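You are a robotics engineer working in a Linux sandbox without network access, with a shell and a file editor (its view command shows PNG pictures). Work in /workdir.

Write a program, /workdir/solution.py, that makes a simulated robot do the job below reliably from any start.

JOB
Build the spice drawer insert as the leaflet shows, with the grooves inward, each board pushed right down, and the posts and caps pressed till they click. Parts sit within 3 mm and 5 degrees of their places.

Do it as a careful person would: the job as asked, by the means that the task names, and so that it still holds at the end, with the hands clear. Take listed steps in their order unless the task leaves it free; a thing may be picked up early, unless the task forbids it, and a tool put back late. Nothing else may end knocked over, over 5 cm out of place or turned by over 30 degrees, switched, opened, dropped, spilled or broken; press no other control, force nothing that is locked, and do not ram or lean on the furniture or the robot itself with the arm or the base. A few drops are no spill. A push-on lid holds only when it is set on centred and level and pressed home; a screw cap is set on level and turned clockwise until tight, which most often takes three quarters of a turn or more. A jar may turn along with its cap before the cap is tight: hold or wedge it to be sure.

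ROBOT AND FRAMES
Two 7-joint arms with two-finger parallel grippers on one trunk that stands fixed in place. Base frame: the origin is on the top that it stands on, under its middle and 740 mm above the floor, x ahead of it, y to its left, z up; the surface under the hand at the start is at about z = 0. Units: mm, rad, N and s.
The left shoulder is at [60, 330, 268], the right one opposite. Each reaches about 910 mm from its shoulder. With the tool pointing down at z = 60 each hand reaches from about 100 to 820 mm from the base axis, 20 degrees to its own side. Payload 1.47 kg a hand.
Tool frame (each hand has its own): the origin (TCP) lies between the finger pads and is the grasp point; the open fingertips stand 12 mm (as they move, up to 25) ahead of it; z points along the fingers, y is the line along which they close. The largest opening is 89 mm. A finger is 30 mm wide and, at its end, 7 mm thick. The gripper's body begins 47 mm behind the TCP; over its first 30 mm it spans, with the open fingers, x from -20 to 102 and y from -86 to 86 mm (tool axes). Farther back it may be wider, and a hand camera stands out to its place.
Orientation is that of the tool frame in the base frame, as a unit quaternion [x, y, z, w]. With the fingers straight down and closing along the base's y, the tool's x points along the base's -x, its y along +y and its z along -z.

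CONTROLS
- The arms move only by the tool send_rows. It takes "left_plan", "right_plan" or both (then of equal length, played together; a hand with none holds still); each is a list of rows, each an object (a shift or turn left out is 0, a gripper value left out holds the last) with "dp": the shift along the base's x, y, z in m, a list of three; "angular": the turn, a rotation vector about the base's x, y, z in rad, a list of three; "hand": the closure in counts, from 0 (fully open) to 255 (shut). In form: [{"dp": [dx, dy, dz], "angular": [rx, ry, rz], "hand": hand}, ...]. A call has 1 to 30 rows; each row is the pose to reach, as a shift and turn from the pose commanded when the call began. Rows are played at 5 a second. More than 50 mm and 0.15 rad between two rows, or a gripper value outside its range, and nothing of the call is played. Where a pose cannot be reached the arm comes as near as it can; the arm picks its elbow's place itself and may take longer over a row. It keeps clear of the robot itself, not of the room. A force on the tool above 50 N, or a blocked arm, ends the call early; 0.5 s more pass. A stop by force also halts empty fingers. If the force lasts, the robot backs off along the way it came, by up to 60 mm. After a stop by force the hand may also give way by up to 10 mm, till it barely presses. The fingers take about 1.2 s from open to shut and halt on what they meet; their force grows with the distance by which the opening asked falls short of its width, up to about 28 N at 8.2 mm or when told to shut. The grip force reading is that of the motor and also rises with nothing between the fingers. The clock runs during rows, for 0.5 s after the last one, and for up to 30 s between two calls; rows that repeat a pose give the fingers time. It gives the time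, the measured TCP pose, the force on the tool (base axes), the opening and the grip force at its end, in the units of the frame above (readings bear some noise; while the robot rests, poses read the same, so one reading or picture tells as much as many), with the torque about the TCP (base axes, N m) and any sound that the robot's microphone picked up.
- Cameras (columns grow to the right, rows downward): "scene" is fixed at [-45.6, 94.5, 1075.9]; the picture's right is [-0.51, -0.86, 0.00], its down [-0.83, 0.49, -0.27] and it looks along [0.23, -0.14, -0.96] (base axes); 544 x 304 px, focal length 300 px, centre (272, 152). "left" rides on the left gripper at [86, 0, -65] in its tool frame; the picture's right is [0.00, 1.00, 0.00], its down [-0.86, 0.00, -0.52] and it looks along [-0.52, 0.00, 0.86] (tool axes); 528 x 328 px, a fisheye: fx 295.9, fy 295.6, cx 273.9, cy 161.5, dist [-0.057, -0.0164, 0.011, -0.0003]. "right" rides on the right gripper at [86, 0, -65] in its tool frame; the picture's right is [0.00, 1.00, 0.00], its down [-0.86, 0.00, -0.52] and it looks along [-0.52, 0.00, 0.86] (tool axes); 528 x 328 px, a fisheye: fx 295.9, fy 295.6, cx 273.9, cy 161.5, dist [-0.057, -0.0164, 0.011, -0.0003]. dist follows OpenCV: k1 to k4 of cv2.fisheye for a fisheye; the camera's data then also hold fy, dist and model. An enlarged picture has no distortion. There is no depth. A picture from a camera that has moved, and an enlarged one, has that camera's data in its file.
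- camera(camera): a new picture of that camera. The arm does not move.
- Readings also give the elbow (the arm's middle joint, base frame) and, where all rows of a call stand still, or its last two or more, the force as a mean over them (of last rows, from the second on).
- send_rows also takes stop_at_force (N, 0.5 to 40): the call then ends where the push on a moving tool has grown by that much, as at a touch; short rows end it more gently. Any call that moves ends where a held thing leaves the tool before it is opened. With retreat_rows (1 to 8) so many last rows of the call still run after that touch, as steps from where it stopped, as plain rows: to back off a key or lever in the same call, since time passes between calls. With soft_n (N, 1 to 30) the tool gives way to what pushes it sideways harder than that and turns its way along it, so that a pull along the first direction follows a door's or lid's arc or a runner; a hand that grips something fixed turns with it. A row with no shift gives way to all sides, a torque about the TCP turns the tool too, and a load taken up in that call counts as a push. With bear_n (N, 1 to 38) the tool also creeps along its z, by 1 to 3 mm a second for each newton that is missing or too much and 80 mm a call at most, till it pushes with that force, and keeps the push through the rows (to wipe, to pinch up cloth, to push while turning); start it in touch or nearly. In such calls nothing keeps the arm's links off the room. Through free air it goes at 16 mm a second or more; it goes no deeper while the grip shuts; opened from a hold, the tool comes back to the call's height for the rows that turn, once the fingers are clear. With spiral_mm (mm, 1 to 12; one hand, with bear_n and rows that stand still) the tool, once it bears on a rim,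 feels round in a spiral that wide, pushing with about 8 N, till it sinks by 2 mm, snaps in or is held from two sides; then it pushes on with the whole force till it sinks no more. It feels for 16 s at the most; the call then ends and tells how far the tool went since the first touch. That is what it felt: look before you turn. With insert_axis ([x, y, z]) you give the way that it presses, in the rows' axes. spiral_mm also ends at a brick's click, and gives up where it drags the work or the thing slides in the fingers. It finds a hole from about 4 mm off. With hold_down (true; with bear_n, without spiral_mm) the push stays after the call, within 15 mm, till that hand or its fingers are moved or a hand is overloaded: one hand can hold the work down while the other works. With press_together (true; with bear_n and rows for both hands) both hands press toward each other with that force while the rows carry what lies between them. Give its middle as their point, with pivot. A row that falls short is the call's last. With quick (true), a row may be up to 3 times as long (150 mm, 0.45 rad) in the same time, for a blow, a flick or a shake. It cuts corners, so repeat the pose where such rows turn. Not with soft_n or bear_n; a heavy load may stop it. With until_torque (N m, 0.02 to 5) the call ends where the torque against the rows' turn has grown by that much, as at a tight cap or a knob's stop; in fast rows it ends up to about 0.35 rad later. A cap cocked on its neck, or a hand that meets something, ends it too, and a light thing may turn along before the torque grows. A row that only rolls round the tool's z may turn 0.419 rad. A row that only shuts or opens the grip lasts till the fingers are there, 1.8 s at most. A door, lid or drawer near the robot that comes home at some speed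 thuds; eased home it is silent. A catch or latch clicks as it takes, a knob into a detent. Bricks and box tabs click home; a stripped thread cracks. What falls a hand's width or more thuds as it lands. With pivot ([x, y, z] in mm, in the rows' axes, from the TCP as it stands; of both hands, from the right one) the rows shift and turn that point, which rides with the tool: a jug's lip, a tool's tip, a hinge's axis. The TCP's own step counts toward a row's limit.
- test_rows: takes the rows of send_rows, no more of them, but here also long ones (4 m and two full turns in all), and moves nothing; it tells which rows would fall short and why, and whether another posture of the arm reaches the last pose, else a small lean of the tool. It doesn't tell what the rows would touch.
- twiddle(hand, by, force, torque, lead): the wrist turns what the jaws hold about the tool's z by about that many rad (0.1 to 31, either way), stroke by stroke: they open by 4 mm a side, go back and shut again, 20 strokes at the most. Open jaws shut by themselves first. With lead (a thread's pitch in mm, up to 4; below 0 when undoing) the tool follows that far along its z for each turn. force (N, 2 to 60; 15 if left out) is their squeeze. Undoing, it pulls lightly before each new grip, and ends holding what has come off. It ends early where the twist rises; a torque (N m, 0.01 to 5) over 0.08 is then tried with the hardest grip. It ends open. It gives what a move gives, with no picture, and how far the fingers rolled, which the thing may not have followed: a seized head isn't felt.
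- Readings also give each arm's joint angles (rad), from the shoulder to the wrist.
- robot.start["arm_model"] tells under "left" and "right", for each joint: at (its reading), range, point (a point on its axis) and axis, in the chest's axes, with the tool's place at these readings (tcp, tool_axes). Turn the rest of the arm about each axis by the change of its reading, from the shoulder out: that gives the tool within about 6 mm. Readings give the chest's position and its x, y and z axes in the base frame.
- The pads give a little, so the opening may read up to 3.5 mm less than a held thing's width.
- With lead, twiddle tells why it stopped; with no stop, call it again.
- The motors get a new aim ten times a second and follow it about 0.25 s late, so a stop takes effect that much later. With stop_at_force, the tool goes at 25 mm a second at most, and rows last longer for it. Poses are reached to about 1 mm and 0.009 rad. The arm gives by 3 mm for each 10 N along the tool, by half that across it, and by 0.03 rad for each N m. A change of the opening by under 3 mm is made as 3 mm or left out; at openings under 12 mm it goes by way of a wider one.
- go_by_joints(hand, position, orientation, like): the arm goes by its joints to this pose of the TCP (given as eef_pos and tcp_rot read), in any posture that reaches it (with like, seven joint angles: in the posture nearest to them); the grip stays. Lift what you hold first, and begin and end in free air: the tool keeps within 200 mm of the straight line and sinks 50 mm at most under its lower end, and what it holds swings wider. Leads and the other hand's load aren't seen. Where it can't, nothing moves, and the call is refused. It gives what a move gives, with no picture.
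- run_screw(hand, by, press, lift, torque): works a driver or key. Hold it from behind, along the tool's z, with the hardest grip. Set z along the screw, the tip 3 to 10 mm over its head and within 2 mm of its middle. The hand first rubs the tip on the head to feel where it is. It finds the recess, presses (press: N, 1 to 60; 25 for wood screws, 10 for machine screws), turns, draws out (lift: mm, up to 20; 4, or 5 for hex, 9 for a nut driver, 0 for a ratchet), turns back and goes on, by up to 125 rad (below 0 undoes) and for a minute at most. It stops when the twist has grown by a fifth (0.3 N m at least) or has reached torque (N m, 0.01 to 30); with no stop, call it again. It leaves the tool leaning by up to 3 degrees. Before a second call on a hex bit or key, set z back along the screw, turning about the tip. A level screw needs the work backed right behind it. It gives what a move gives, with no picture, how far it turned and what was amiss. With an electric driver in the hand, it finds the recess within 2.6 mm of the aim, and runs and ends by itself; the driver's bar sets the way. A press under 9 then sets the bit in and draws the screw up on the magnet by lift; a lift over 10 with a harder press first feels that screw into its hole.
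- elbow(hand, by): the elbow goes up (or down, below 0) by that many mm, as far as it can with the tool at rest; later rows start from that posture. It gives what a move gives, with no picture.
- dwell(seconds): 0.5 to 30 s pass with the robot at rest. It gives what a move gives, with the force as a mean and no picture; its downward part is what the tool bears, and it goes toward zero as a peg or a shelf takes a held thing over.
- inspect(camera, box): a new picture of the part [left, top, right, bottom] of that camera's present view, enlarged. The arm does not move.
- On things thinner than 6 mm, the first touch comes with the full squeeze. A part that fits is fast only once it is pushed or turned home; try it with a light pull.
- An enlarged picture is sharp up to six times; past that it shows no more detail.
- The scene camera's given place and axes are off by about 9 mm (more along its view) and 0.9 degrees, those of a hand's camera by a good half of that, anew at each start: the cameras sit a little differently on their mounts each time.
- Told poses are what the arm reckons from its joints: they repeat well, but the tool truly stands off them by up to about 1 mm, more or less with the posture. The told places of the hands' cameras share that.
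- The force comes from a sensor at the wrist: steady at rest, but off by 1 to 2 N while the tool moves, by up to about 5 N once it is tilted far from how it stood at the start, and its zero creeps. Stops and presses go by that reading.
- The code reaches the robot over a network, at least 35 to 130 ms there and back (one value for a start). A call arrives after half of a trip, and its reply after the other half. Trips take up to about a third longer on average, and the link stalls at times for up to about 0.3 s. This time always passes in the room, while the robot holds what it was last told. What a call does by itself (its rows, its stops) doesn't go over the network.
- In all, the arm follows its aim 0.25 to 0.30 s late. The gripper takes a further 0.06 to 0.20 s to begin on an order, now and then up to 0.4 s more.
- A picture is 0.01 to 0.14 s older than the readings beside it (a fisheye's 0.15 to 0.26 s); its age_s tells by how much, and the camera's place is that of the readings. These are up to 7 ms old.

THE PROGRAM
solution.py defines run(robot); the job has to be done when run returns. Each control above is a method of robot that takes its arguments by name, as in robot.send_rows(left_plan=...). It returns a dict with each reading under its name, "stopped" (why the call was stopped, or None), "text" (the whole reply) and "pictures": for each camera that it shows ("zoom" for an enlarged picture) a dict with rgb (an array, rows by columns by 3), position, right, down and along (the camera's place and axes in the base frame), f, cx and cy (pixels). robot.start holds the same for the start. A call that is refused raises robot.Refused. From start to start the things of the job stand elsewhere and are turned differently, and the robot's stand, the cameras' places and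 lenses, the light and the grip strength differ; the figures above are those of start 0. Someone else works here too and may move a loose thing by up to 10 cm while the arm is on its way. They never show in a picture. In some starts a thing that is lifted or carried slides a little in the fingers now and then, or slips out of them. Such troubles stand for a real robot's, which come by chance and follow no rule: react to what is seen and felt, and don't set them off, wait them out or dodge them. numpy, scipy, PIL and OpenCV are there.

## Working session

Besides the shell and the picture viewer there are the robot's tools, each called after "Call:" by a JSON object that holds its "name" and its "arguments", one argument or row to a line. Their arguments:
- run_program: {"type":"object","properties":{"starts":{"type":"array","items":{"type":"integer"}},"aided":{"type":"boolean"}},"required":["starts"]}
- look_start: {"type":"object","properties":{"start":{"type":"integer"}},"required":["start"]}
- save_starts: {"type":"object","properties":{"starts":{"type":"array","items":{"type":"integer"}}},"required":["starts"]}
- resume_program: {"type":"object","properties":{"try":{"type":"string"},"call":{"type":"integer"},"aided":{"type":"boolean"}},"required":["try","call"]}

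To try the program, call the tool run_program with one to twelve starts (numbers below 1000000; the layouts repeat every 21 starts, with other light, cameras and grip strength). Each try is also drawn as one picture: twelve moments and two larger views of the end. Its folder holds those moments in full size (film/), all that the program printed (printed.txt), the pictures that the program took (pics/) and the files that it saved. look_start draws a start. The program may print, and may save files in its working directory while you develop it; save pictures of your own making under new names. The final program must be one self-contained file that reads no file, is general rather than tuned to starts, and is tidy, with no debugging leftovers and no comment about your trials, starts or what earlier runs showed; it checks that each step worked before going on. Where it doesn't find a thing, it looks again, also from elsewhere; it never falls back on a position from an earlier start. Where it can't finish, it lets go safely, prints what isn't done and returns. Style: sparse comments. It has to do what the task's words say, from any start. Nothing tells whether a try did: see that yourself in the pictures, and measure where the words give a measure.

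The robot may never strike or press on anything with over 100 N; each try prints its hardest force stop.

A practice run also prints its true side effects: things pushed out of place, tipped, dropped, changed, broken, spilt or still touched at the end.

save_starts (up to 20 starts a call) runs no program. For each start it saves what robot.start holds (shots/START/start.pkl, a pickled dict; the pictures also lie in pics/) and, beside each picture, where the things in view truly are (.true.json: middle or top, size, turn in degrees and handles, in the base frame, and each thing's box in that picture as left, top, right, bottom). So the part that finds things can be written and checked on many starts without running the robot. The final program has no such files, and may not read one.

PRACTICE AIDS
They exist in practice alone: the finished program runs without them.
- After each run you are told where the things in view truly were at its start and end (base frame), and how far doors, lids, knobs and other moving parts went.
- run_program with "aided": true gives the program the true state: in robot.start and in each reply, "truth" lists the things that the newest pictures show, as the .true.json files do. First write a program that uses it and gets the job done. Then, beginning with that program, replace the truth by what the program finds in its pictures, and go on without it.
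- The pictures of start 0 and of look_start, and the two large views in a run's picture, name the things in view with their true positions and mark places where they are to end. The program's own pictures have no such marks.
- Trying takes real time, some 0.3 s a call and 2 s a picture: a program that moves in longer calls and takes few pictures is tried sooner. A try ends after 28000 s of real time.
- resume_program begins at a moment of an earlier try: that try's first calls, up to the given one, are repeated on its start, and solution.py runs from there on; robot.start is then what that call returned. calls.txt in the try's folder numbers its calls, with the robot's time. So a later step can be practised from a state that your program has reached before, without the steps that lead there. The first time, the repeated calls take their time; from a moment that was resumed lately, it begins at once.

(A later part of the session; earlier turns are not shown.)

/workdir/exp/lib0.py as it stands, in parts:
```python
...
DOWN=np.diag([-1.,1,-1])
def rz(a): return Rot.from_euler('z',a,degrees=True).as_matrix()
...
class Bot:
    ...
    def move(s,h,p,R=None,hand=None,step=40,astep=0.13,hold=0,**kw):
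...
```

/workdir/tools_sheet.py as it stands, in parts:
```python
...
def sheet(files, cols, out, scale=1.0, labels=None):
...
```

View /workdir/tmp/s1.png

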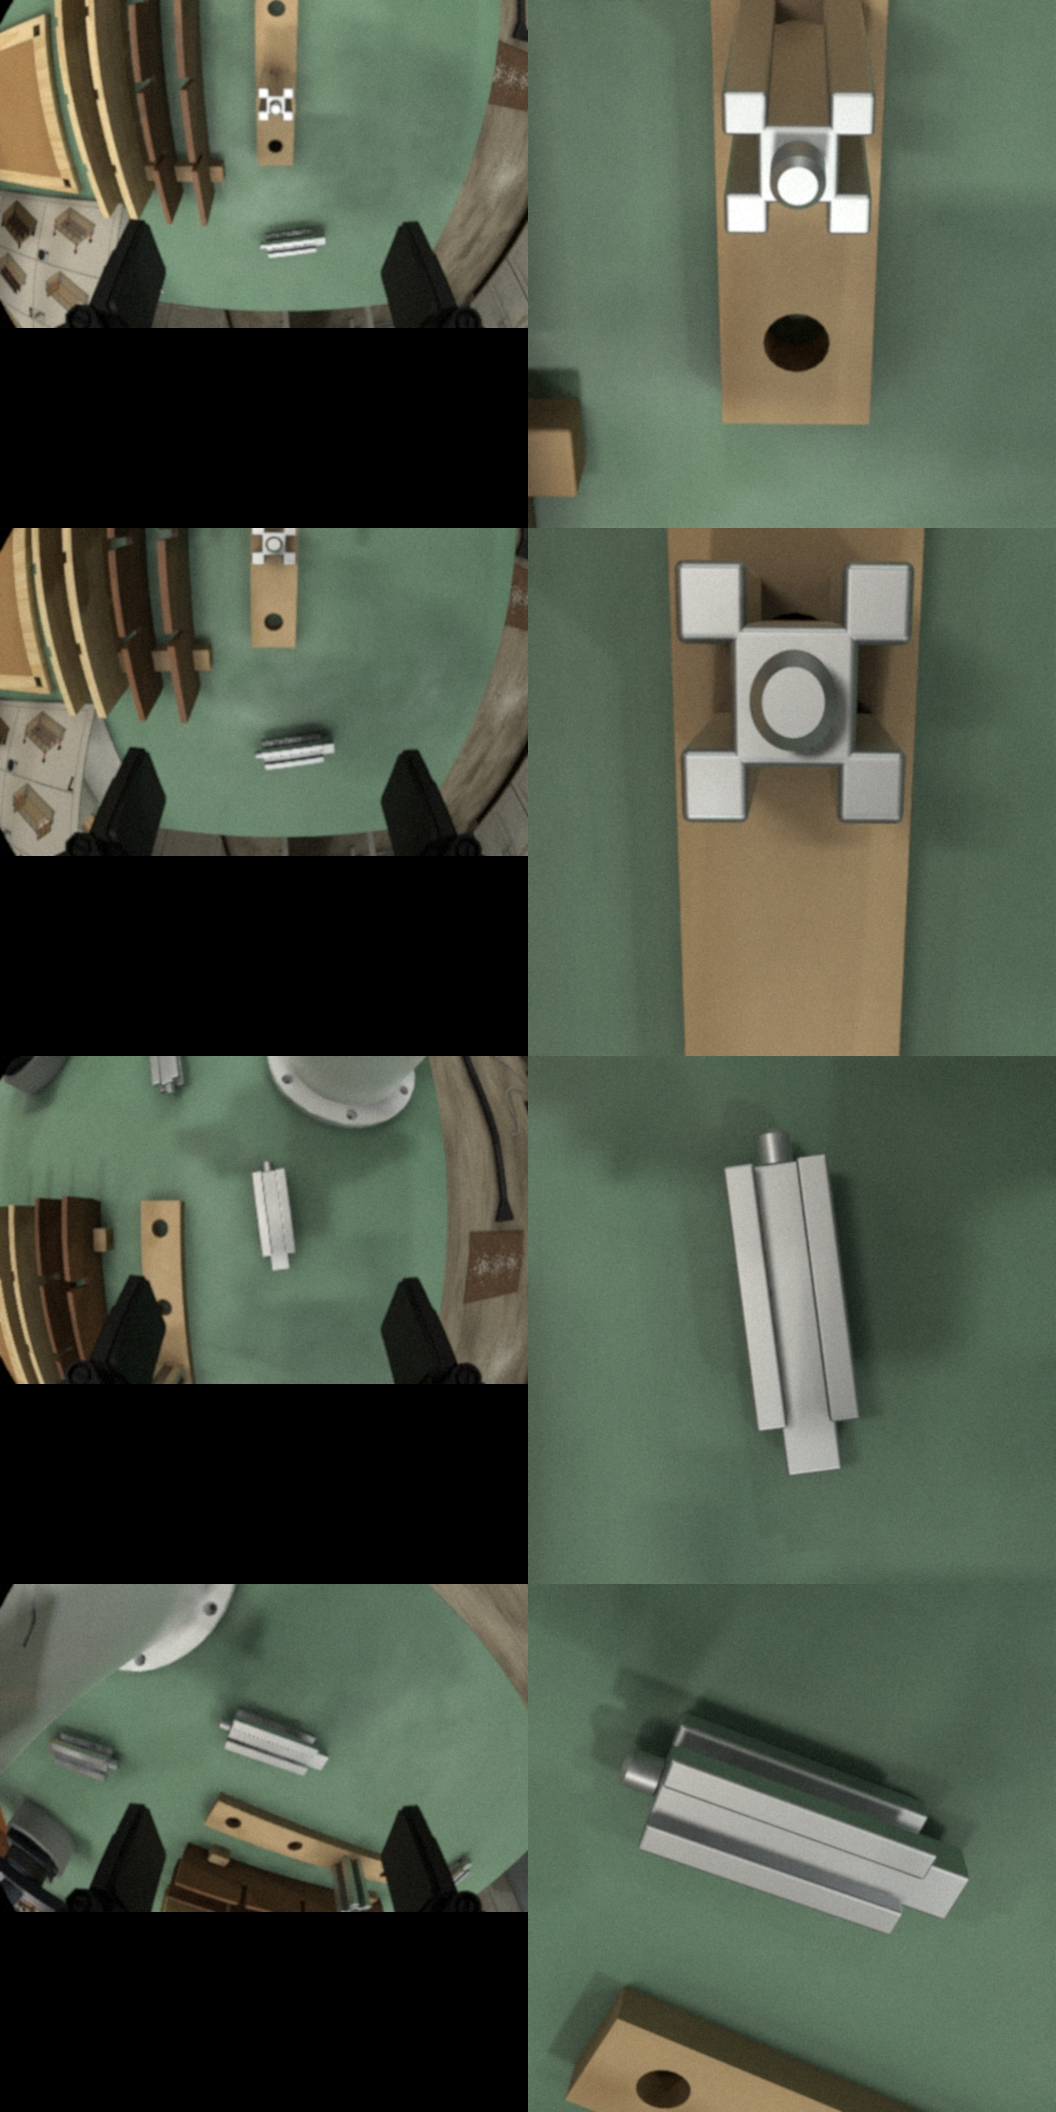

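View /workdir/tmp/s2.png

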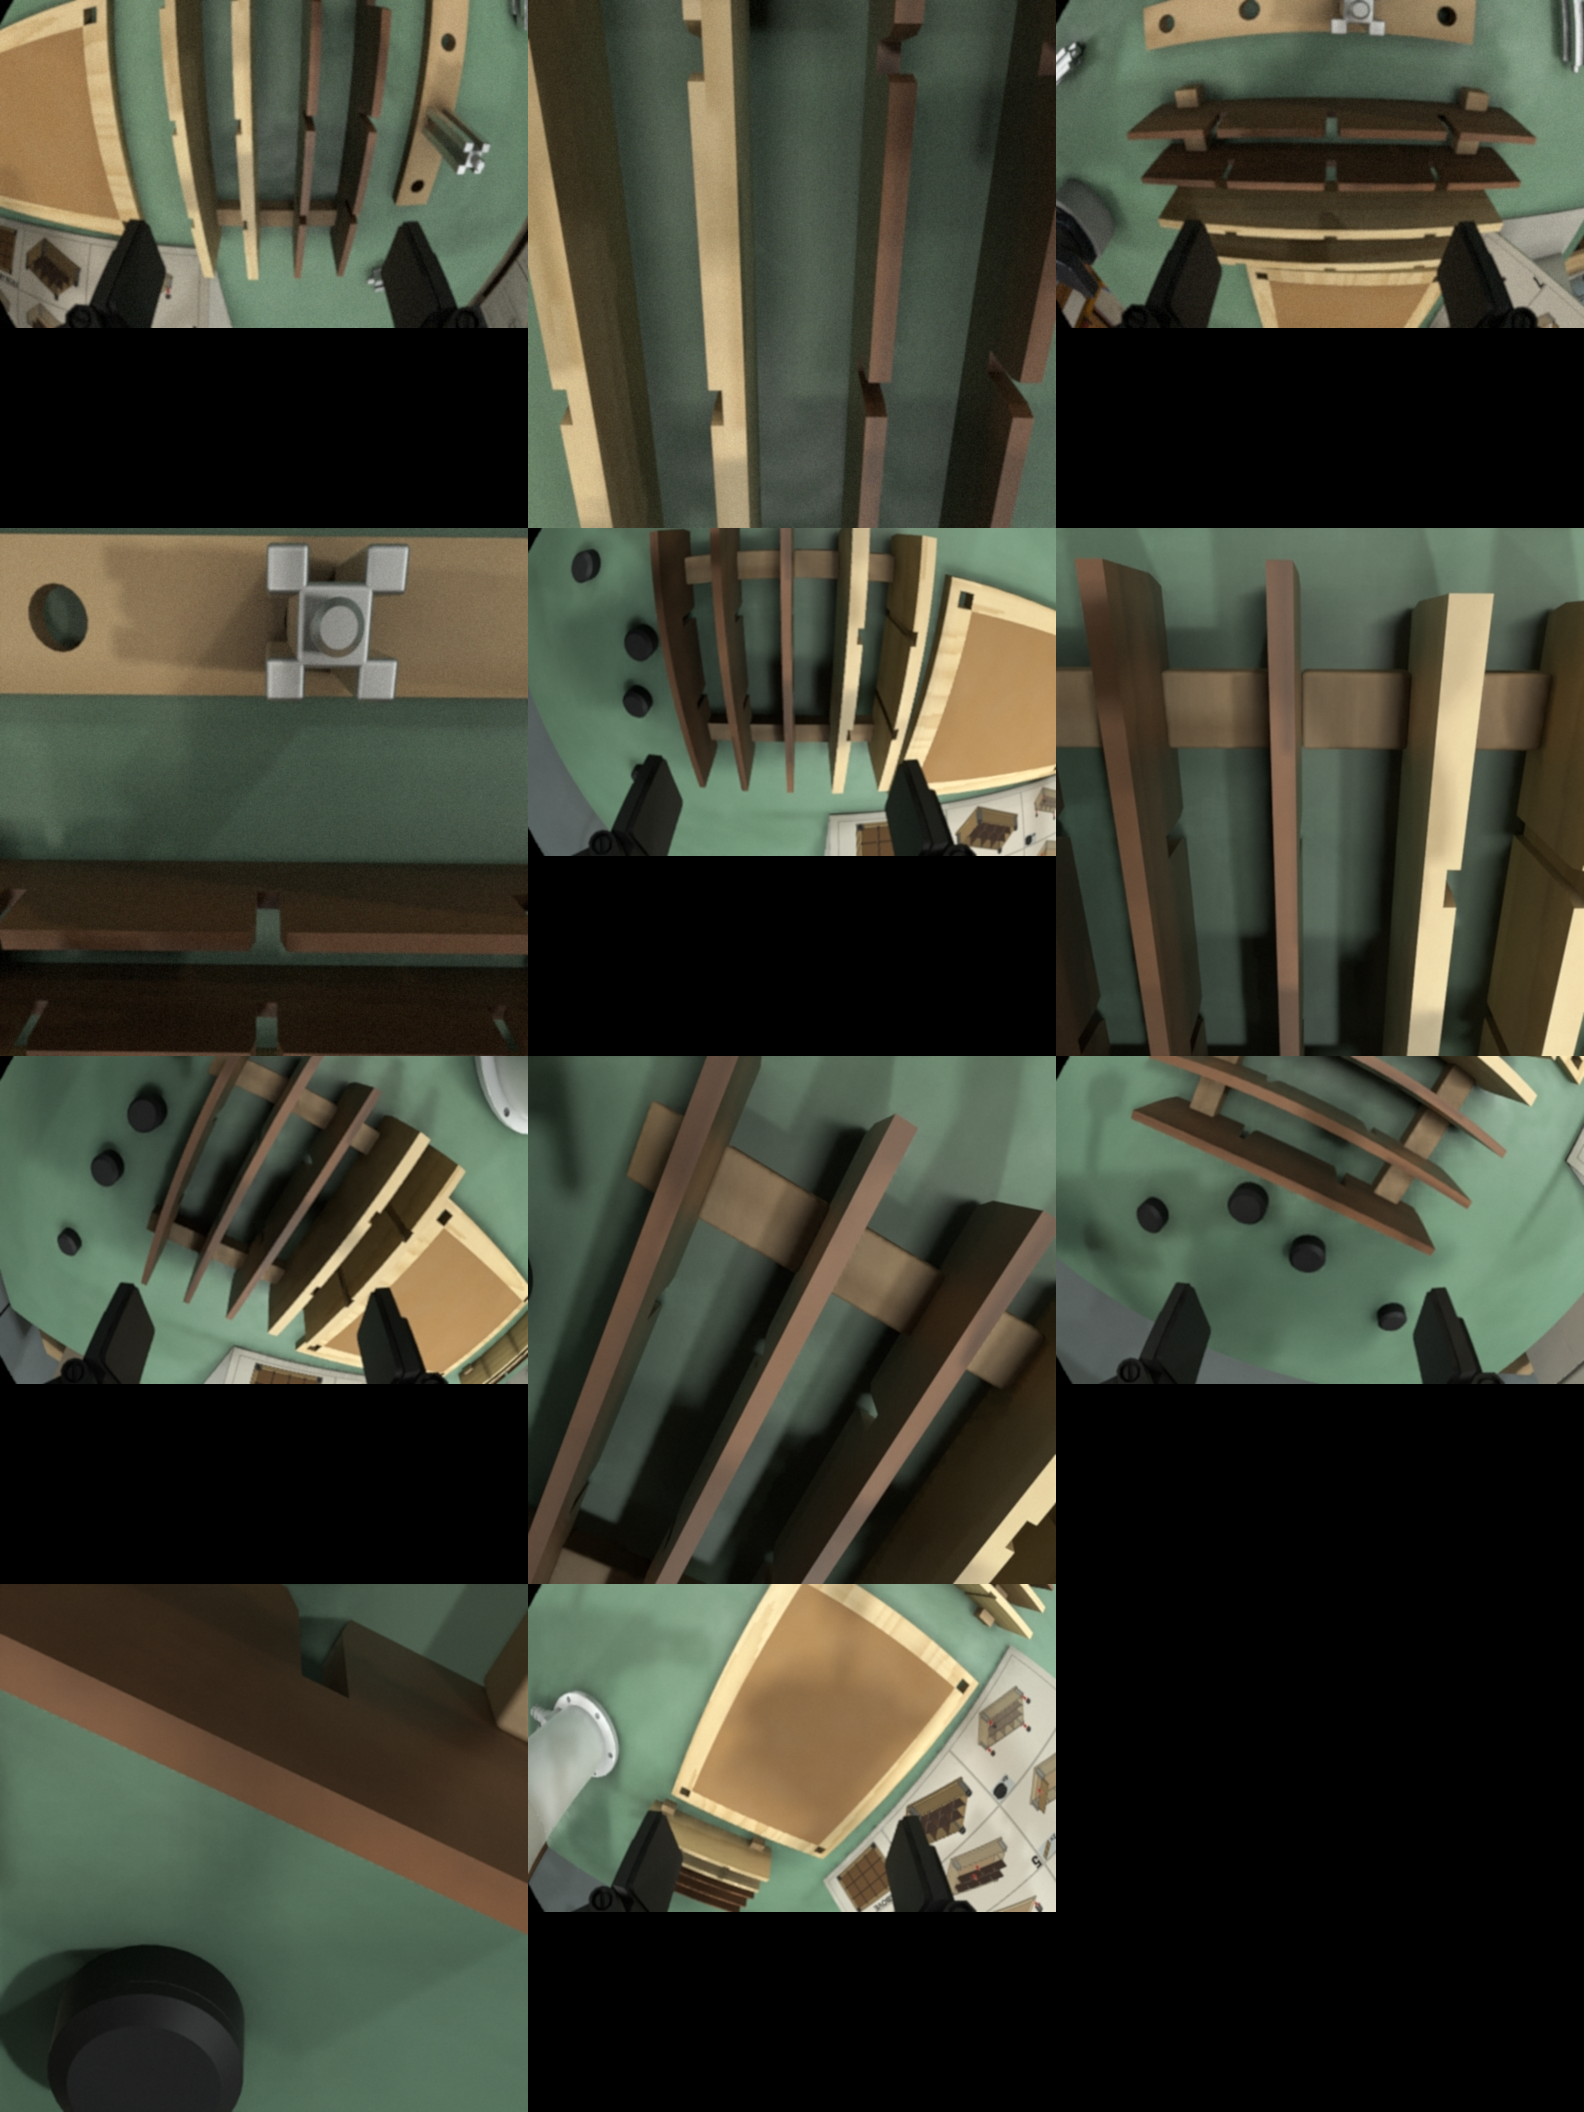

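```bash
cd /workdir; cat > geo.py <<'E'
import numpy as np, cv2, pickle, json
from scipy.spatial.transform import Rotation as Rot
np.set_printoptions(precision=2, suppress=True, linewidth=200)
def project(pic,P):
    R=np.array([pic['right'],pic['down'],pic['along']]); q=(np.asarray(P,float)-pic['position'])@R.T
    if pic.get('model')=='fisheye':
        r=np.hypot(q[...,0],q[...,1]); th=np.arctan2(r,q[...,2]); k=pic['dist']; t2=th*th
        d=th*(1+t2*(k[0]+t2*(k[1]+t2*(k[2]+t2*k[3]))))/np.maximum(r,1e-9)
        return np.stack([pic['f']*q[...,0]*d+pic['cx'],pic['fy']*q[...,1]*d+pic['cy']],-1)
    z=np.maximum(q[...,2],1e-3)
    return np.stack([pic['f']*q[...,0]/z+pic['cx'],pic['f']*q[...,1]/z+pic['cy']],-1)
def ortho(pic,x0,x1,y0,y1,res,z=0):
    xs=np.arange(x1,x0,-res); ys=np.arange(y1,y0,-res)
    X,Y=np.meshgrid(xs,ys,indexing='ij')
    uv=project(pic,np.stack([X,Y,0*X+z],-1)).astype(np.float32)
    return cv2.remap(pic['rgb'],uv[...,0],uv[...,1],cv2.INTER_LINEAR)
def things(i):
    th={}
    for c in ['scene','left','right']:
        for t in json.load(open(f'/workdir/shots/{i}/pics/000_{c}.true.json'))['things']:
            th[(t['name'],tuple(t['centre']))]=t
    return list(th.values())
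E
python3 - <<'E'
import sys; sys.path.insert(0,'/workdir')
from geo import *; from tools_sheet import sheet
ims=[]
for i in range(20):
    s=pickle.load(open(f'/workdir/shots/{i}/start.pkl','rb'))
    b=[t for t in things(i) if t['name']=='insert base'][0]
    a=np.radians(b['yaw']); R=np.array([[np.cos(a),-np.sin(a)],[np.sin(a),np.cos(a)]])
    S=np.array([[134,94],[134,-94],[-134,-94],[-134,94]])@R.T+b['centre'][:2]
    print(i,b['centre'][:2],b['yaw'],'dR',np.linalg.norm(S-[60,-330],axis=1).round(0),'dL',np.linalg.norm(S-[60,330],axis=1).round(0),'maxx',S[:,0].max().round(0))
    im=ortho(s['pictures']['scene'],-150,750,-800,500,3.2)[...,::-1].copy()
    for x in range(0,800,100): cv2.line(im,(0,int((750-x)/3.2)),(8,int((750-x)/3.2)),(0,0,255),1)
    cv2.line(im,(0,int((750-500)/3.2)),(500,int((750-500)/3.2)),(0,0,255),1)
    ims.append(im)
sheet(ims,4,'/workdir/tmp/s1.png',labels=list(range(20)))
E
```

```text
0 [328.0, -197.0] -93.0 dR [355. 167. 327. 452.] dL [754. 677. 428. 543.] maxx 429.0
1 [375.0, -179.0] -81.0 dR [430. 243. 336. 488.] dL [759. 700. 440. 530.] maxx 489.0
2 [277.0, -169.0] -99.0 dR [289. 112. 341. 433.] dL [708. 625. 381. 505.] maxx 391.0
3 [275.0, -188.0] -83.0 dR [325. 138. 284. 409.] dL [717. 677. 410. 474.] maxx 385.0
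4 [290.0, -166.0] -95.0 dR [313. 131. 340. 443.] dL [710. 634. 384. 500.] maxx 395.0
5 [309.0, -169.0] -98.0 dR [324. 143. 353. 457.] dL [721. 634. 394. 524.] maxx 421.0
6 [296.0, -187.0] -95.0 dR [318. 132. 324. 434.] dL [731. 655. 406. 520.] maxx 401.0
7 [276.0, -190.0] -4.0 dR [421. 345.  94. 259.] dL [563. 711. 609. 426.] maxx 416.0
8 [250.0, -188.0] -93.0 dR [277.  90. 299. 397.] dL [713. 653. 393. 486.] maxx 351.0
9 [316.0, -186.0] 105.0 dR [281. 431. 383. 200.] dL [431. 478. 729. 699.] maxx 441.0
10 [282.0, -166.0] -93.0 dR [310. 126. 332. 436.] dL [706. 637. 382. 489.] maxx 383.0
11 [330.0, -167.0] -90.0 dR [365. 178. 345. 470.] dL [728. 655. 403. 514.] maxx 424.0
12 [292.0, -177.0] -104.0 dR [291. 118. 351. 441.] dL [721. 624. 394. 535.] maxx 416.0
13 [311.0, -182.0] -91.0 dR [343. 155. 325. 446.] dL [733. 663. 409. 515.] maxx 407.0
14 [318.0, -188.0] -78.0 dR [379. 194. 289. 435.] dL [734. 696. 429. 489.] maxx 438.0
15 [244.0, -191.0] -94.0 dR [268.  82. 296. 391.] dL [714. 653. 394. 487.] maxx 347.0
16 [292.0, -201.0] -4.0 dR [429. 360. 102. 255.] dL [581. 729. 622. 441.] maxx 432.0
17 [292.0, -188.0] -85.0 dR [338. 150. 296. 423.] dL [726. 677. 413. 490.] maxx 397.0
18 [291.0, -187.0] -102.0 dR [295. 116. 338. 433.] dL [730. 638. 403. 536.] maxx 411.0
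19 [318.0, -178.0] 164.0 dR [143. 319. 461. 362.] dL [571. 411. 614. 731.] maxx 473.0
```

View /workdir/tmp/s1.png

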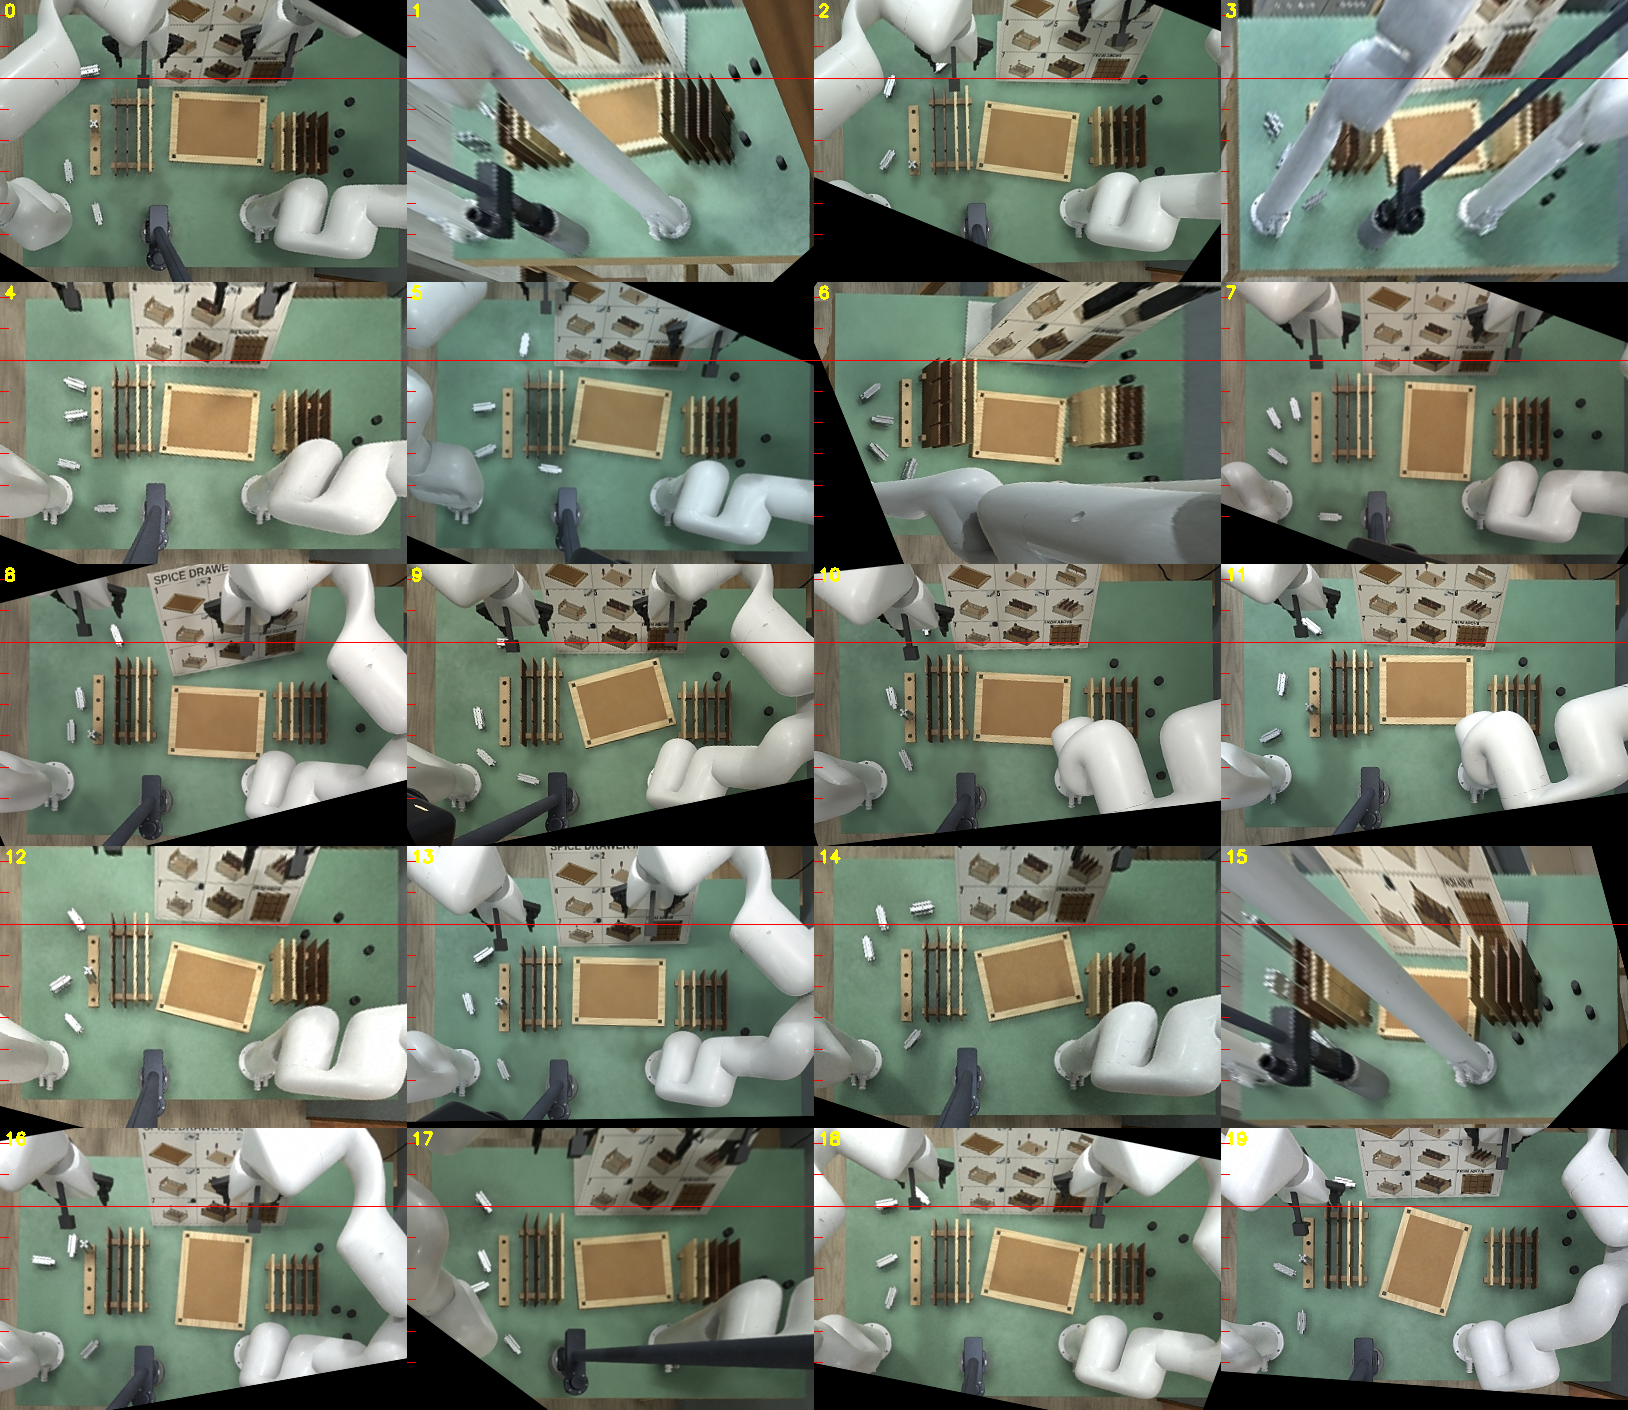

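```bash
cd /workdir; ls; python3 - <<'E'
import pickle,numpy as np
np.set_printoptions(precision=3,suppress=True,linewidth=200)
from scipy.spatial.transform import Rotation as Rot
for i in (0,5,10):
  s=pickle.load(open(f'/workdir/shots/{i}/start.pkl','rb'))
  for h in ('left','right'):
    m=s['arm_model'][h]; P=np.array(m['point']);A=np.array(m['axis']);A/=np.linalg.norm(A,axis=1)[:,None]
    # unwind to zero
    P=P.copy();A=A.copy();t=np.array(m['tcp']);T=np.array(m['tool_axes'])
    for j in range(7):
        R=Rot.from_rotvec(-A[j]*m['at'][j]).as_matrix()
        P[j+1:]=(P[j+1:]-P[j])@R.T+P[j];A[j+1:]=A[j+1:]@R.T;t=R@(t-P[j])+P[j];T=T@R.T
    print(i,h);print(np.c_[P,A]);print(t,T.ravel())
E
```

```text
exp
geo.py
pics
runs
shots
solution.py
start0
tmp
tools_sheet.py
0 left
[[ 60.    330.      0.      0.      0.     -1.   ]
 [ 60.    330.      0.      0.      1.      0.   ]
 [ 59.992 329.957 293.017  -0.      0.     -1.   ]
 [112.451 330.011 293.049  -0.      1.     -0.   ]
 [ 34.974 330.033 635.614  -0.     -0.     -1.   ]
 [ 34.974 330.033 635.614  -0.      1.      0.   ]
 [-40.977 329.978 732.634  -0.      0.     -1.   ]]
[-40.878 330.03  882.334] [-1. -0.  0.  0. -1. -0.  0. -0.  1.]
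0 right
[[  60.    -330.       0.       0.       0.       1.   ]
 [  60.    -330.       0.       0.       1.       0.   ]
 [  60.043 -330.052  293.053   -0.       0.       1.   ]
 [ 112.519 -330.004  293.019    0.       1.      -0.   ]
 [  34.999 -329.994  635.515   -0.       0.       1.   ]
 [  34.999 -329.994  635.515    0.       1.      -0.   ]
 [ -40.96  -329.962  732.544   -0.       0.       1.   ]]
[ -40.925 -329.905  882.344] [-1.  0. -0. -0. -1.  0. -0.  0.  1.]
5 left
[[ 60.    330.      0.      0.      0.     -1.   ]
 [ 60.    330.      0.      0.      1.      0.   ]
 [ 60.012 329.99  292.998  -0.     -0.     -1.   ]
 [112.455 330.017 293.058   0.      1.      0.   ]
 [ 34.956 329.992 635.561  -0.     -0.     -1.   ]
 [ 34.956 329.992 635.561   0.      1.      0.   ]
 [-41.039 330.029 732.592  -0.      0.     -1.   ]]
[-40.966 330.064 882.392] [-1.  0.  0. -0. -1. -0.  0. -0.  1.]
5 right
[[  60.    -330.       0.       0.       0.       1.   ]
 [  60.    -330.       0.       0.       1.       0.   ]
 [  60.051 -329.99   292.969    0.      -0.       1.   ]
 [ 112.558 -330.025  293.037    0.       1.      -0.   ]
 [  35.152 -329.998  635.616    0.       0.       1.   ]
 [  35.152 -329.998  635.616    0.       1.      -0.   ]
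 [ -40.825 -330.004  732.62     0.      -0.       1.   ]]
[ -40.876 -329.992  882.32 ] [-1.  0.  0. -0. -1. -0.  0. -0.  1.]
10 left
[[ 60.    330.      0.      0.      0.     -1.   ]
 [ 60.    330.      0.     -0.      1.      0.   ]
 [ 59.93  330.005 293.056   0.     -0.     -1.   ]
 [112.44  330.011 293.08   -0.      1.      0.   ]
 [ 34.929 329.922 635.627   0.      0.     -1.   ]
 [ 34.929 329.922 635.627  -0.      1.      0.   ]
 [-41.127 329.962 732.601   0.      0.     -1.   ]]
[-41.196 329.965 882.402] [-1. -0. -0.  0. -1. -0. -0. -0.  1.]
10 right
[[  60.    -330.       0.       0.       0.       1.   ]
 [  60.    -330.       0.      -0.       1.       0.   ]
 [  60.007 -329.996  293.058    0.      -0.       1.   ]
 [ 112.476 -330.016  293.055   -0.       1.      -0.   ]
 [  35.011 -330.014  635.587    0.       0.       1.   ]
 [  35.011 -330.014  635.587   -0.       1.      -0.   ]
 [ -41.005 -330.014  732.556    0.      -0.       1.   ]]
[ -40.931 -330.061  882.356] [-1. -0.  0.  0. -1. -0.  0. -0.  1.]
```

Call:
{"name": "save_starts", "arguments": {
  "starts": [21,22,23,24,25,26,27,28,29,30,31,32,33,34,35,36,37,38,39,40]
}}

```text
shots/21: start.pkl, pics/000_scene.true.json, pics/000_right.true.json, pics/000_left.true.json
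shots/22: start.pkl, pics/000_scene.true.json, pics/000_right.true.json, pics/000_left.true.json
shots/23: start.pkl, pics/000_scene.true.json, pics/000_right.true.json, pics/000_left.true.json
shots/24: start.pkl, pics/000_scene.true.json, pics/000_right.true.json, pics/000_left.true.json
shots/25: start.pkl, pics/000_scene.true.json, pics/000_right.true.json, pics/000_left.true.json
shots/26: start.pkl, pics/000_scene.true.json, pics/000_right.true.json, pics/000_left.true.json
shots/27: start.pkl, pics/000_scene.true.json, pics/000_right.true.json, pics/000_left.true.json
shots/28: start.pkl, pics/000_scene.true.json, pics/000_right.true.json, pics/000_left.true.json
shots/29: start.pkl, pics/000_scene.true.json, pics/000_right.true.json, pics/000_left.true.json
shots/30: start.pkl, pics/000_scene.true.json, pics/000_right.true.json, pics/000_left.true.json
shots/31: start.pkl, pics/000_scene.true.json, pics/000_right.true.json, pics/000_left.true.json
shots/32: start.pkl, pics/000_scene.true.json, pics/000_right.true.json, pics/000_left.true.json
shots/33: start.pkl, pics/000_scene.true.json, pics/000_right.true.json, pics/000_left.true.json
shots/34: start.pkl, pics/000_scene.true.json, pics/000_right.true.json, pics/000_left.true.json
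shots/35: start.pkl, pics/000_scene.true.json, pics/000_right.true.json, pics/000_left.true.json
shots/36: start.pkl, pics/000_scene.true.json, pics/000_right.true.json, pics/000_left.true.json
shots/37: start.pkl, pics/000_scene.true.json, pics/000_right.true.json, pics/000_left.true.json
shots/38: start.pkl, pics/000_scene.true.json, pics/000_right.true.json, pics/000_left.true.json
shots/39: start.pkl, pics/000_scene.true.json, pics/000_right.true.json, pics/000_left.true.json
shots/40: start.pkl, pics/000_scene.true.json, pics/000_right.true.json, pics/000_left.true.json
```

```bash
cd /workdir; python3 - <<'E'
import sys; sys.path.insert(0,'/workdir')
from geo import *; from tools_sheet import sheet
for i in list(range(21,41)):
    A=things(i);B=things(i-21)
    s=pickle.load(open(f'/workdir/shots/{i}/start.pkl','rb'));s0=pickle.load(open(f'/workdir/shots/{i-21}/start.pkl','rb'))
    a=sorted((t['name'],tuple(t['centre']),t['yaw']) for t in A); b=sorted((t['name'],tuple(t['centre']),t['yaw']) for t in B)
    print(i,a==b,[x for x in a if x not in b][:3],s['right_eef_pos'],s0['right_eef_pos'],s['pictures']['scene']['position'],s['pictures']['left']['f'],s['pictures']['left']['dist'],s['pictures']['left']['rgb'].shape)
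ims=[]
for i in list(range(0,20,2))+list(range(21,41,2)):
    ims.append(cv2.imread(f'/workdir/shots/{i}/pics/000_left.png'))
sheet(ims,4,'/workdir/tmp/s1.png',scale=0.7,labels=list(range(0,20,2))+list(range(21,41,2)))
E
```

```text
21 True [] [403.7, -226.8, 289.7] [401.2, -231.0, 297.5] [  -9.3   -9.7 1110.7] 295.9 [-0.06 -0.02  0.01 -0.  ] (328, 528, 3)
22 True [] [366.5, -282.7, 320.2] [403.8, -225.4, 261.6] [ 79.  784.2 335.2] 295.9 [-0.06 -0.02  0.01 -0.  ] (328, 528, 3)
23 False [('post cap', (103.0, -533.0, 8.0), 144.0)] [428.5, -250.4, 272.2] [476.4, -306.0, 271.7] [-94.1 -22.6 777.4] 295.9 [-0.06 -0.02  0.01 -0.  ] (328, 528, 3)
24 True [] [378.7, -265.8, 313.6] [358.4, -293.0, 321.5] [-100.   -24.   773.2] 295.9 [-0.06 -0.02  0.01 -0.  ] (328, 528, 3)
25 True [] [374.5, -272.0, 330.0] [350.6, -173.8, 328.7] [-104.6  -64.6 1136.8] 295.9 [-0.06 -0.02  0.01 -0.  ] (328, 528, 3)
26 True [] [392.3, -246.1, 293.8] [367.6, -281.1, 314.1] [ -572.7 -1144.9   564.5] 295.9 [-0.06 -0.02  0.01 -0.  ] (328, 528, 3)
27 False [('corner post', (406.0, 311.0, 11.0), -66.0)] [410.7, -213.2, 264.8] [419.4, -281.1, 319.8] [ 71.5 806.1 334.6] 295.9 [-0.06 -0.02  0.01 -0.  ] (328, 528, 3)
28 True [] [399.0, -234.3, 313.7] [380.2, -263.9, 347.3] [ -67.5  -54.7 1149. ] 295.9 [-0.06 -0.02  0.01 -0.  ] (328, 528, 3)
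29 True [] [393.8, -243.6, 345.6] [389.7, -249.2, 328.7] [-95.8 -29.  778.1] 295.9 [-0.06 -0.02  0.01 -0.  ] (328, 528, 3)
30 False [('corner post', (506.0, 182.0, 11.0), -109.0)] [485.0, -362.6, 252.9] [420.4, -310.5, 244.3] [ -51.7 -150.5 1129.8] 295.9 [-0.06 -0.02  0.01 -0.  ] (328, 528, 3)
31 True [] [391.4, -245.8, 313.9] [172.4, -714.3, 304.4] [ 10.2 316.9 965.4] 295.9 [-0.06 -0.02  0.01 -0.  ] (328, 528, 3)
32 True [] [186.9, -710.0, 267.1] [186.9, -709.7, 305.9] [ -42.5   94.9 1095.8] 295.9 [-0.06 -0.02  0.01 -0.  ] (328, 528, 3)
33 True [] [393.9, -308.1, 306.6] [395.5, -240.2, 294.1] [-94.2 -22.3 777.2] 295.9 [-0.06 -0.02  0.01 -0.  ] (328, 528, 3)
34 True [] [186.2, -709.9, 262.0] [398.8, -235.1, 317.8] [ -54.2 -123.9 1138.4] 295.9 [-0.06 -0.02  0.01 -0.  ] (328, 528, 3)
35 False [('post cap', (103.0, -598.0, 8.0), 40.0)] [403.1, -226.6, 302.8] [446.9, -286.9, 239.8] [-92.5 -18.5 777.6] 295.9 [-0.06 -0.02  0.01 -0.  ] (328, 528, 3)
36 False [('corner post', (78.0, 230.0, 11.0), -48.0)] [381.7, -261.5, 345.4] [159.0, -718.2, 282.9] [-115.4   11.5 1129. ] 295.9 [-0.06 -0.02  0.01 -0.  ] (328, 528, 3)
37 True [] [377.3, -268.1, 347.0] [375.4, -270.9, 347.2] [-108.5    5.7 1092.8] 295.9 [-0.06 -0.02  0.01 -0.  ] (328, 528, 3)
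38 True [] [449.5, -318.8, 253.4] [410.1, -215.4, 278.7] [ -11.1   34.  1141.7] 295.9 [-0.06 -0.02  0.01 -0.  ] (328, 528, 3)
39 True [] [388.7, -251.7, 289.4] [380.4, -263.2, 341.5] [ -23.2   16.2 1119.8] 295.9 [-0.06 -0.02  0.01 -0.  ] (328, 528, 3)
40 False [('post cap', (190.0, -655.0, 8.0), -81.0)] [405.7, -329.7, 259.5] [564.2, -348.1, 237.9] [-100.1  -29.7  775.1] 295.9 [-0.06 -0.02  0.01 -0.  ] (328, 528, 3)
```

View /workdir/tmp/s1.png

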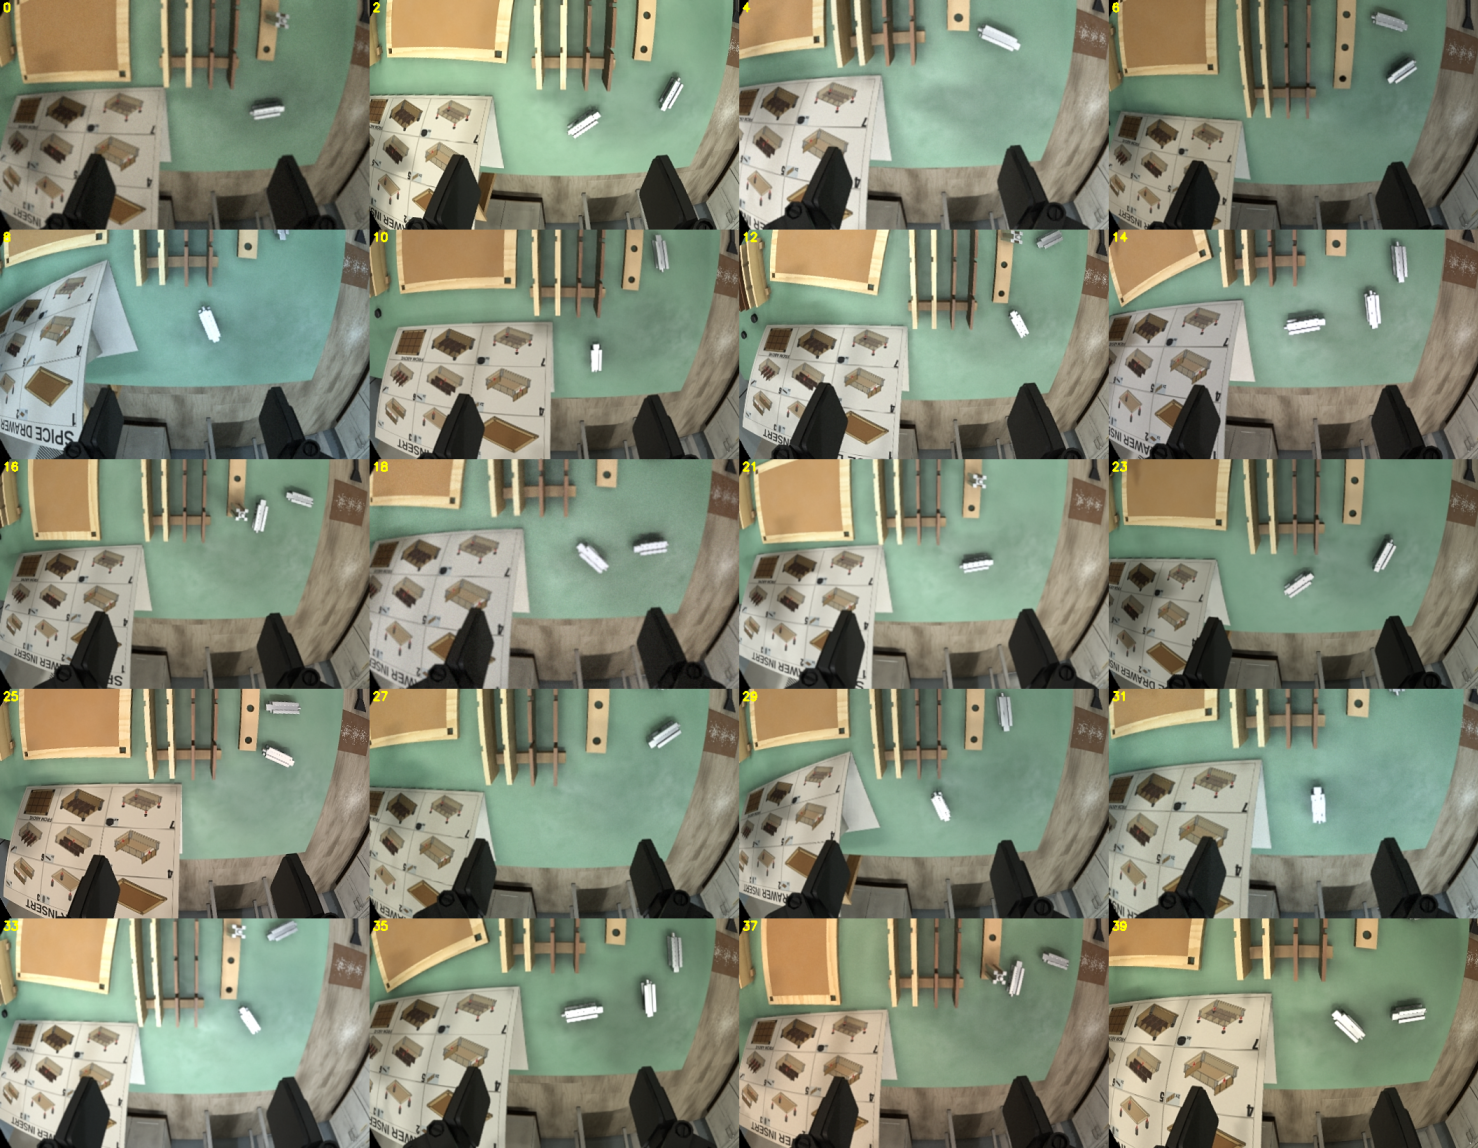

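```bash
cd /workdir; cat exp/lib0.py > solution.py; cat >> solution.py <<'E'
def rows_to(b,h,wps):
    p0,R0=b.cmd[h]
    return [{'dp':list((np.array(p,float)-p0)/1000),'angular':list(Rot.from_matrix(R@R0.T).as_rotvec())} for p,R in wps]
def run(robot):
    b=Bot(robot)
    b.move('left',[300,330,300],DOWN)
    t=time.time()
    first=True
    for d in (100,130,160,190,220):
        for yaw in (0,-45,-90,-135,-179,45,90):
            R=rz(yaw)@DOWN
            p=np.array([60+d,-315,65.])
            try:
                r=robot.test_rows(right_plan=rows_to(b,'right',[([330,-300,200],R),(p+[0,0,60],R),(p,R)]))
                if first: print({k:v for k,v in r.items()}); first=False
                print('R',d,yaw,r['text'].replace('\n',' | ')[:400])
            except robot.Refused as e: print('refused',e)
    print(time.time()-t)
    b.move('right',[300,-600,300],DOWN); print(b.last['right_joint angles'])
    b.move('left',[300,0,250],DOWN)
    for d in (82,100,130,160):
        for yaw in (0,-45,-90,45,90,135,179):
            R=rz(yaw)@DOWN
            p=np.array([60+d,-315,65.])
            try:
                r=robot.test_rows(left_plan=rows_to(b,'left',[([260,-150,200],R),(p+[0,0,60],R),(p,R)]))
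                print('L',d,yaw,r['text'].replace('\n',' | ')[:400])
            except robot.Refused as e: print('refused',e)
    print(time.time()-t)
E
```

```text
(no output)
```

Call:
{"name": "run_program", "arguments": {
  "starts": [0],
  "aided": true
}}

```text
start 0: the program ran to its end; ended at 16 s after 66 calls; force stops 0; side effects: none; picture: runs/006_start0/film.png
truly, at the start (base frame, mm): insert base middle [328.0, -197.0, 6.0], turned -93.0 degrees; long side middle [310.0, 55.0, 28.0], turned 0.0 degrees; short side middle [275.0, -380.0, 28.0], turned 0.0 degrees; long divider middle [310.0, 125.0, 25.0], turned 0.0 degrees; long side middle [310.0, 20.0, 28.0], turned 0.0 degrees; short side middle [275.0, -415.0, 28.0], turned -180.0 degrees; long divider middle [310.0, 90.0, 25.0], turned 0.0 degrees; short divider middle [275.0, -450.0, 25.0], turned 0.0 degrees; short divider middle [275.0, -485.0, 25.0], turned 0.0 degrees; short divider middle [275.0, -520.0, 25.0], turned 0.0 degrees; corner post middle [59.0, 183.0, 11.0], turned 180.0 degrees; post cap middle [190.0, -614.0, 8.0], turned 159.0 degrees; corner post middle [190.0, 273.0, 11.0], turned -7.0 degrees; post cap middle [262.0, -566.0, 8.0], turned -88.0 degrees; corner post middle [320.0, 190.0, 39.0], turned -90.0 degrees; post cap middle [316.0, -585.0, 8.0], turned -41.0 degrees
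truly, at the end (base frame, mm): insert base middle [328.0, -197.0, 6.0], turned -93.0 degrees; long side middle [310.0, 55.0, 28.0], turned 0.0 degrees; short side middle [275.0, -380.0, 28.0], turned 0.0 degrees; long divider middle [310.0, 125.0, 25.0], turned 0.0 degrees; long side middle [310.0, 20.0, 28.0], turned 0.0 degrees; short side middle [275.0, -415.0, 28.0], turned -180.0 degrees; long divider middle [310.0, 90.0, 25.0], turned 0.0 degrees; short divider middle [275.0, -450.0, 25.0], turned 0.0 degrees; short divider middle [275.0, -485.0, 25.0], turned 0.0 degrees; short divider middle [275.0, -520.0, 25.0], turned 0.0 degrees; corner post middle [59.0, 183.0, 11.0], turned 180.0 degrees; post cap middle [190.0, -614.0, 8.0], turned 159.0 degrees; corner post middle [190.0, 273.0, 11.0], turned -7.0 degrees; post cap middle [262.0, -566.0, 8.0], turned -88.0 degrees; corner post middle [320.0, 190.0, 39.0], turned -90.0 degrees; post cap middle [316.0, -585.0, 8.0], turned -41.0 degrees
 arm would meet the other arm; short by 106.0 mm and 0.0 rad; no clear posture reaches the last pose from here)
L 100 90 left hand would fall short: row 2, 3 (row 2: the arm would meet the other arm; short by 56.0 mm and 0.0 rad; no clear posture reaches the last pose from here)
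L 100 135 left hand would fall short: row 2, 3 (row 2: the arm would meet the other arm; short by 60.0 mm and 0.0 rad; no clear posture reaches the last pose from here)
L 100 179 left hand would fall short: row 2, 3 (row 2: the arm would meet the other arm; short by 44.0 mm and 0.0 rad; no clear posture reaches the last pose from here; it does with the tool turned by [-0.367, 0.384, 0.0] rad about the base axes)
L 130 0 left hand would fall short: row 2, 3 (row 2: the arm would meet the other arm; short by 49.0 mm and 0.0 rad; no clear posture reaches the last pose from here; it does with the tool turned by [-0.367, 0.367, 0.0] rad about the base axes)
L 130 -45 left hand would fall short: row 3 (row 3: the arm would meet the robot's body; short by 35.0 mm and 0.0 rad; no clear posture reaches the last pose from here; it does with the tool turned by [-0.367, 0.367, 0.0] rad about the base axes)
L 130 -90 left hand would fall short: row 2, 3 (row 2: the arm would meet the other arm; short by 35.0 mm and 0.0 rad; no clear posture reaches the last pose from here)
L 130 45 left hand would fall short: row 3 (row 3: the arm would meet the robot's body; short by 38.0 mm and 0.0 rad; no clear posture reaches the last pose from here; it does with the tool turned by [0.0, 0.262, 0.0] rad about the base axes)
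L 130 90 left hand would fall short: row 2, 3 (row 2: the arm would meet the other arm; short by 35.0 mm and 0.0 rad; no clear posture reaches the last pose from here)
L 130 135 left hand would fall short: row 3 (row 3: the arm would meet the robot's body; short by 35.0 mm and 0.0 rad; no clear posture reaches the last pose from here; it does with the tool turned by [-0.367, 0.367, 0.0] rad about the base axes)
L 130 179 every row is in reach
L 160 0 left hand would fall short: row 2, 3 (row 2: the arm would meet the other arm; short by 25.0 mm and 0.0 rad; no clear posture reaches the last pose from here; it does with the tool turned by [-0.192, 0.192, 0.0] rad about the base axes)
L 160 -45 every row is in reach
L 160 -90 every row is in reach
L 160 45 every row is in reach
L 160 90 every row is in reach
L 160 135 every row is in reach
L 160 179 every row is in reach
23.62229347229004
```

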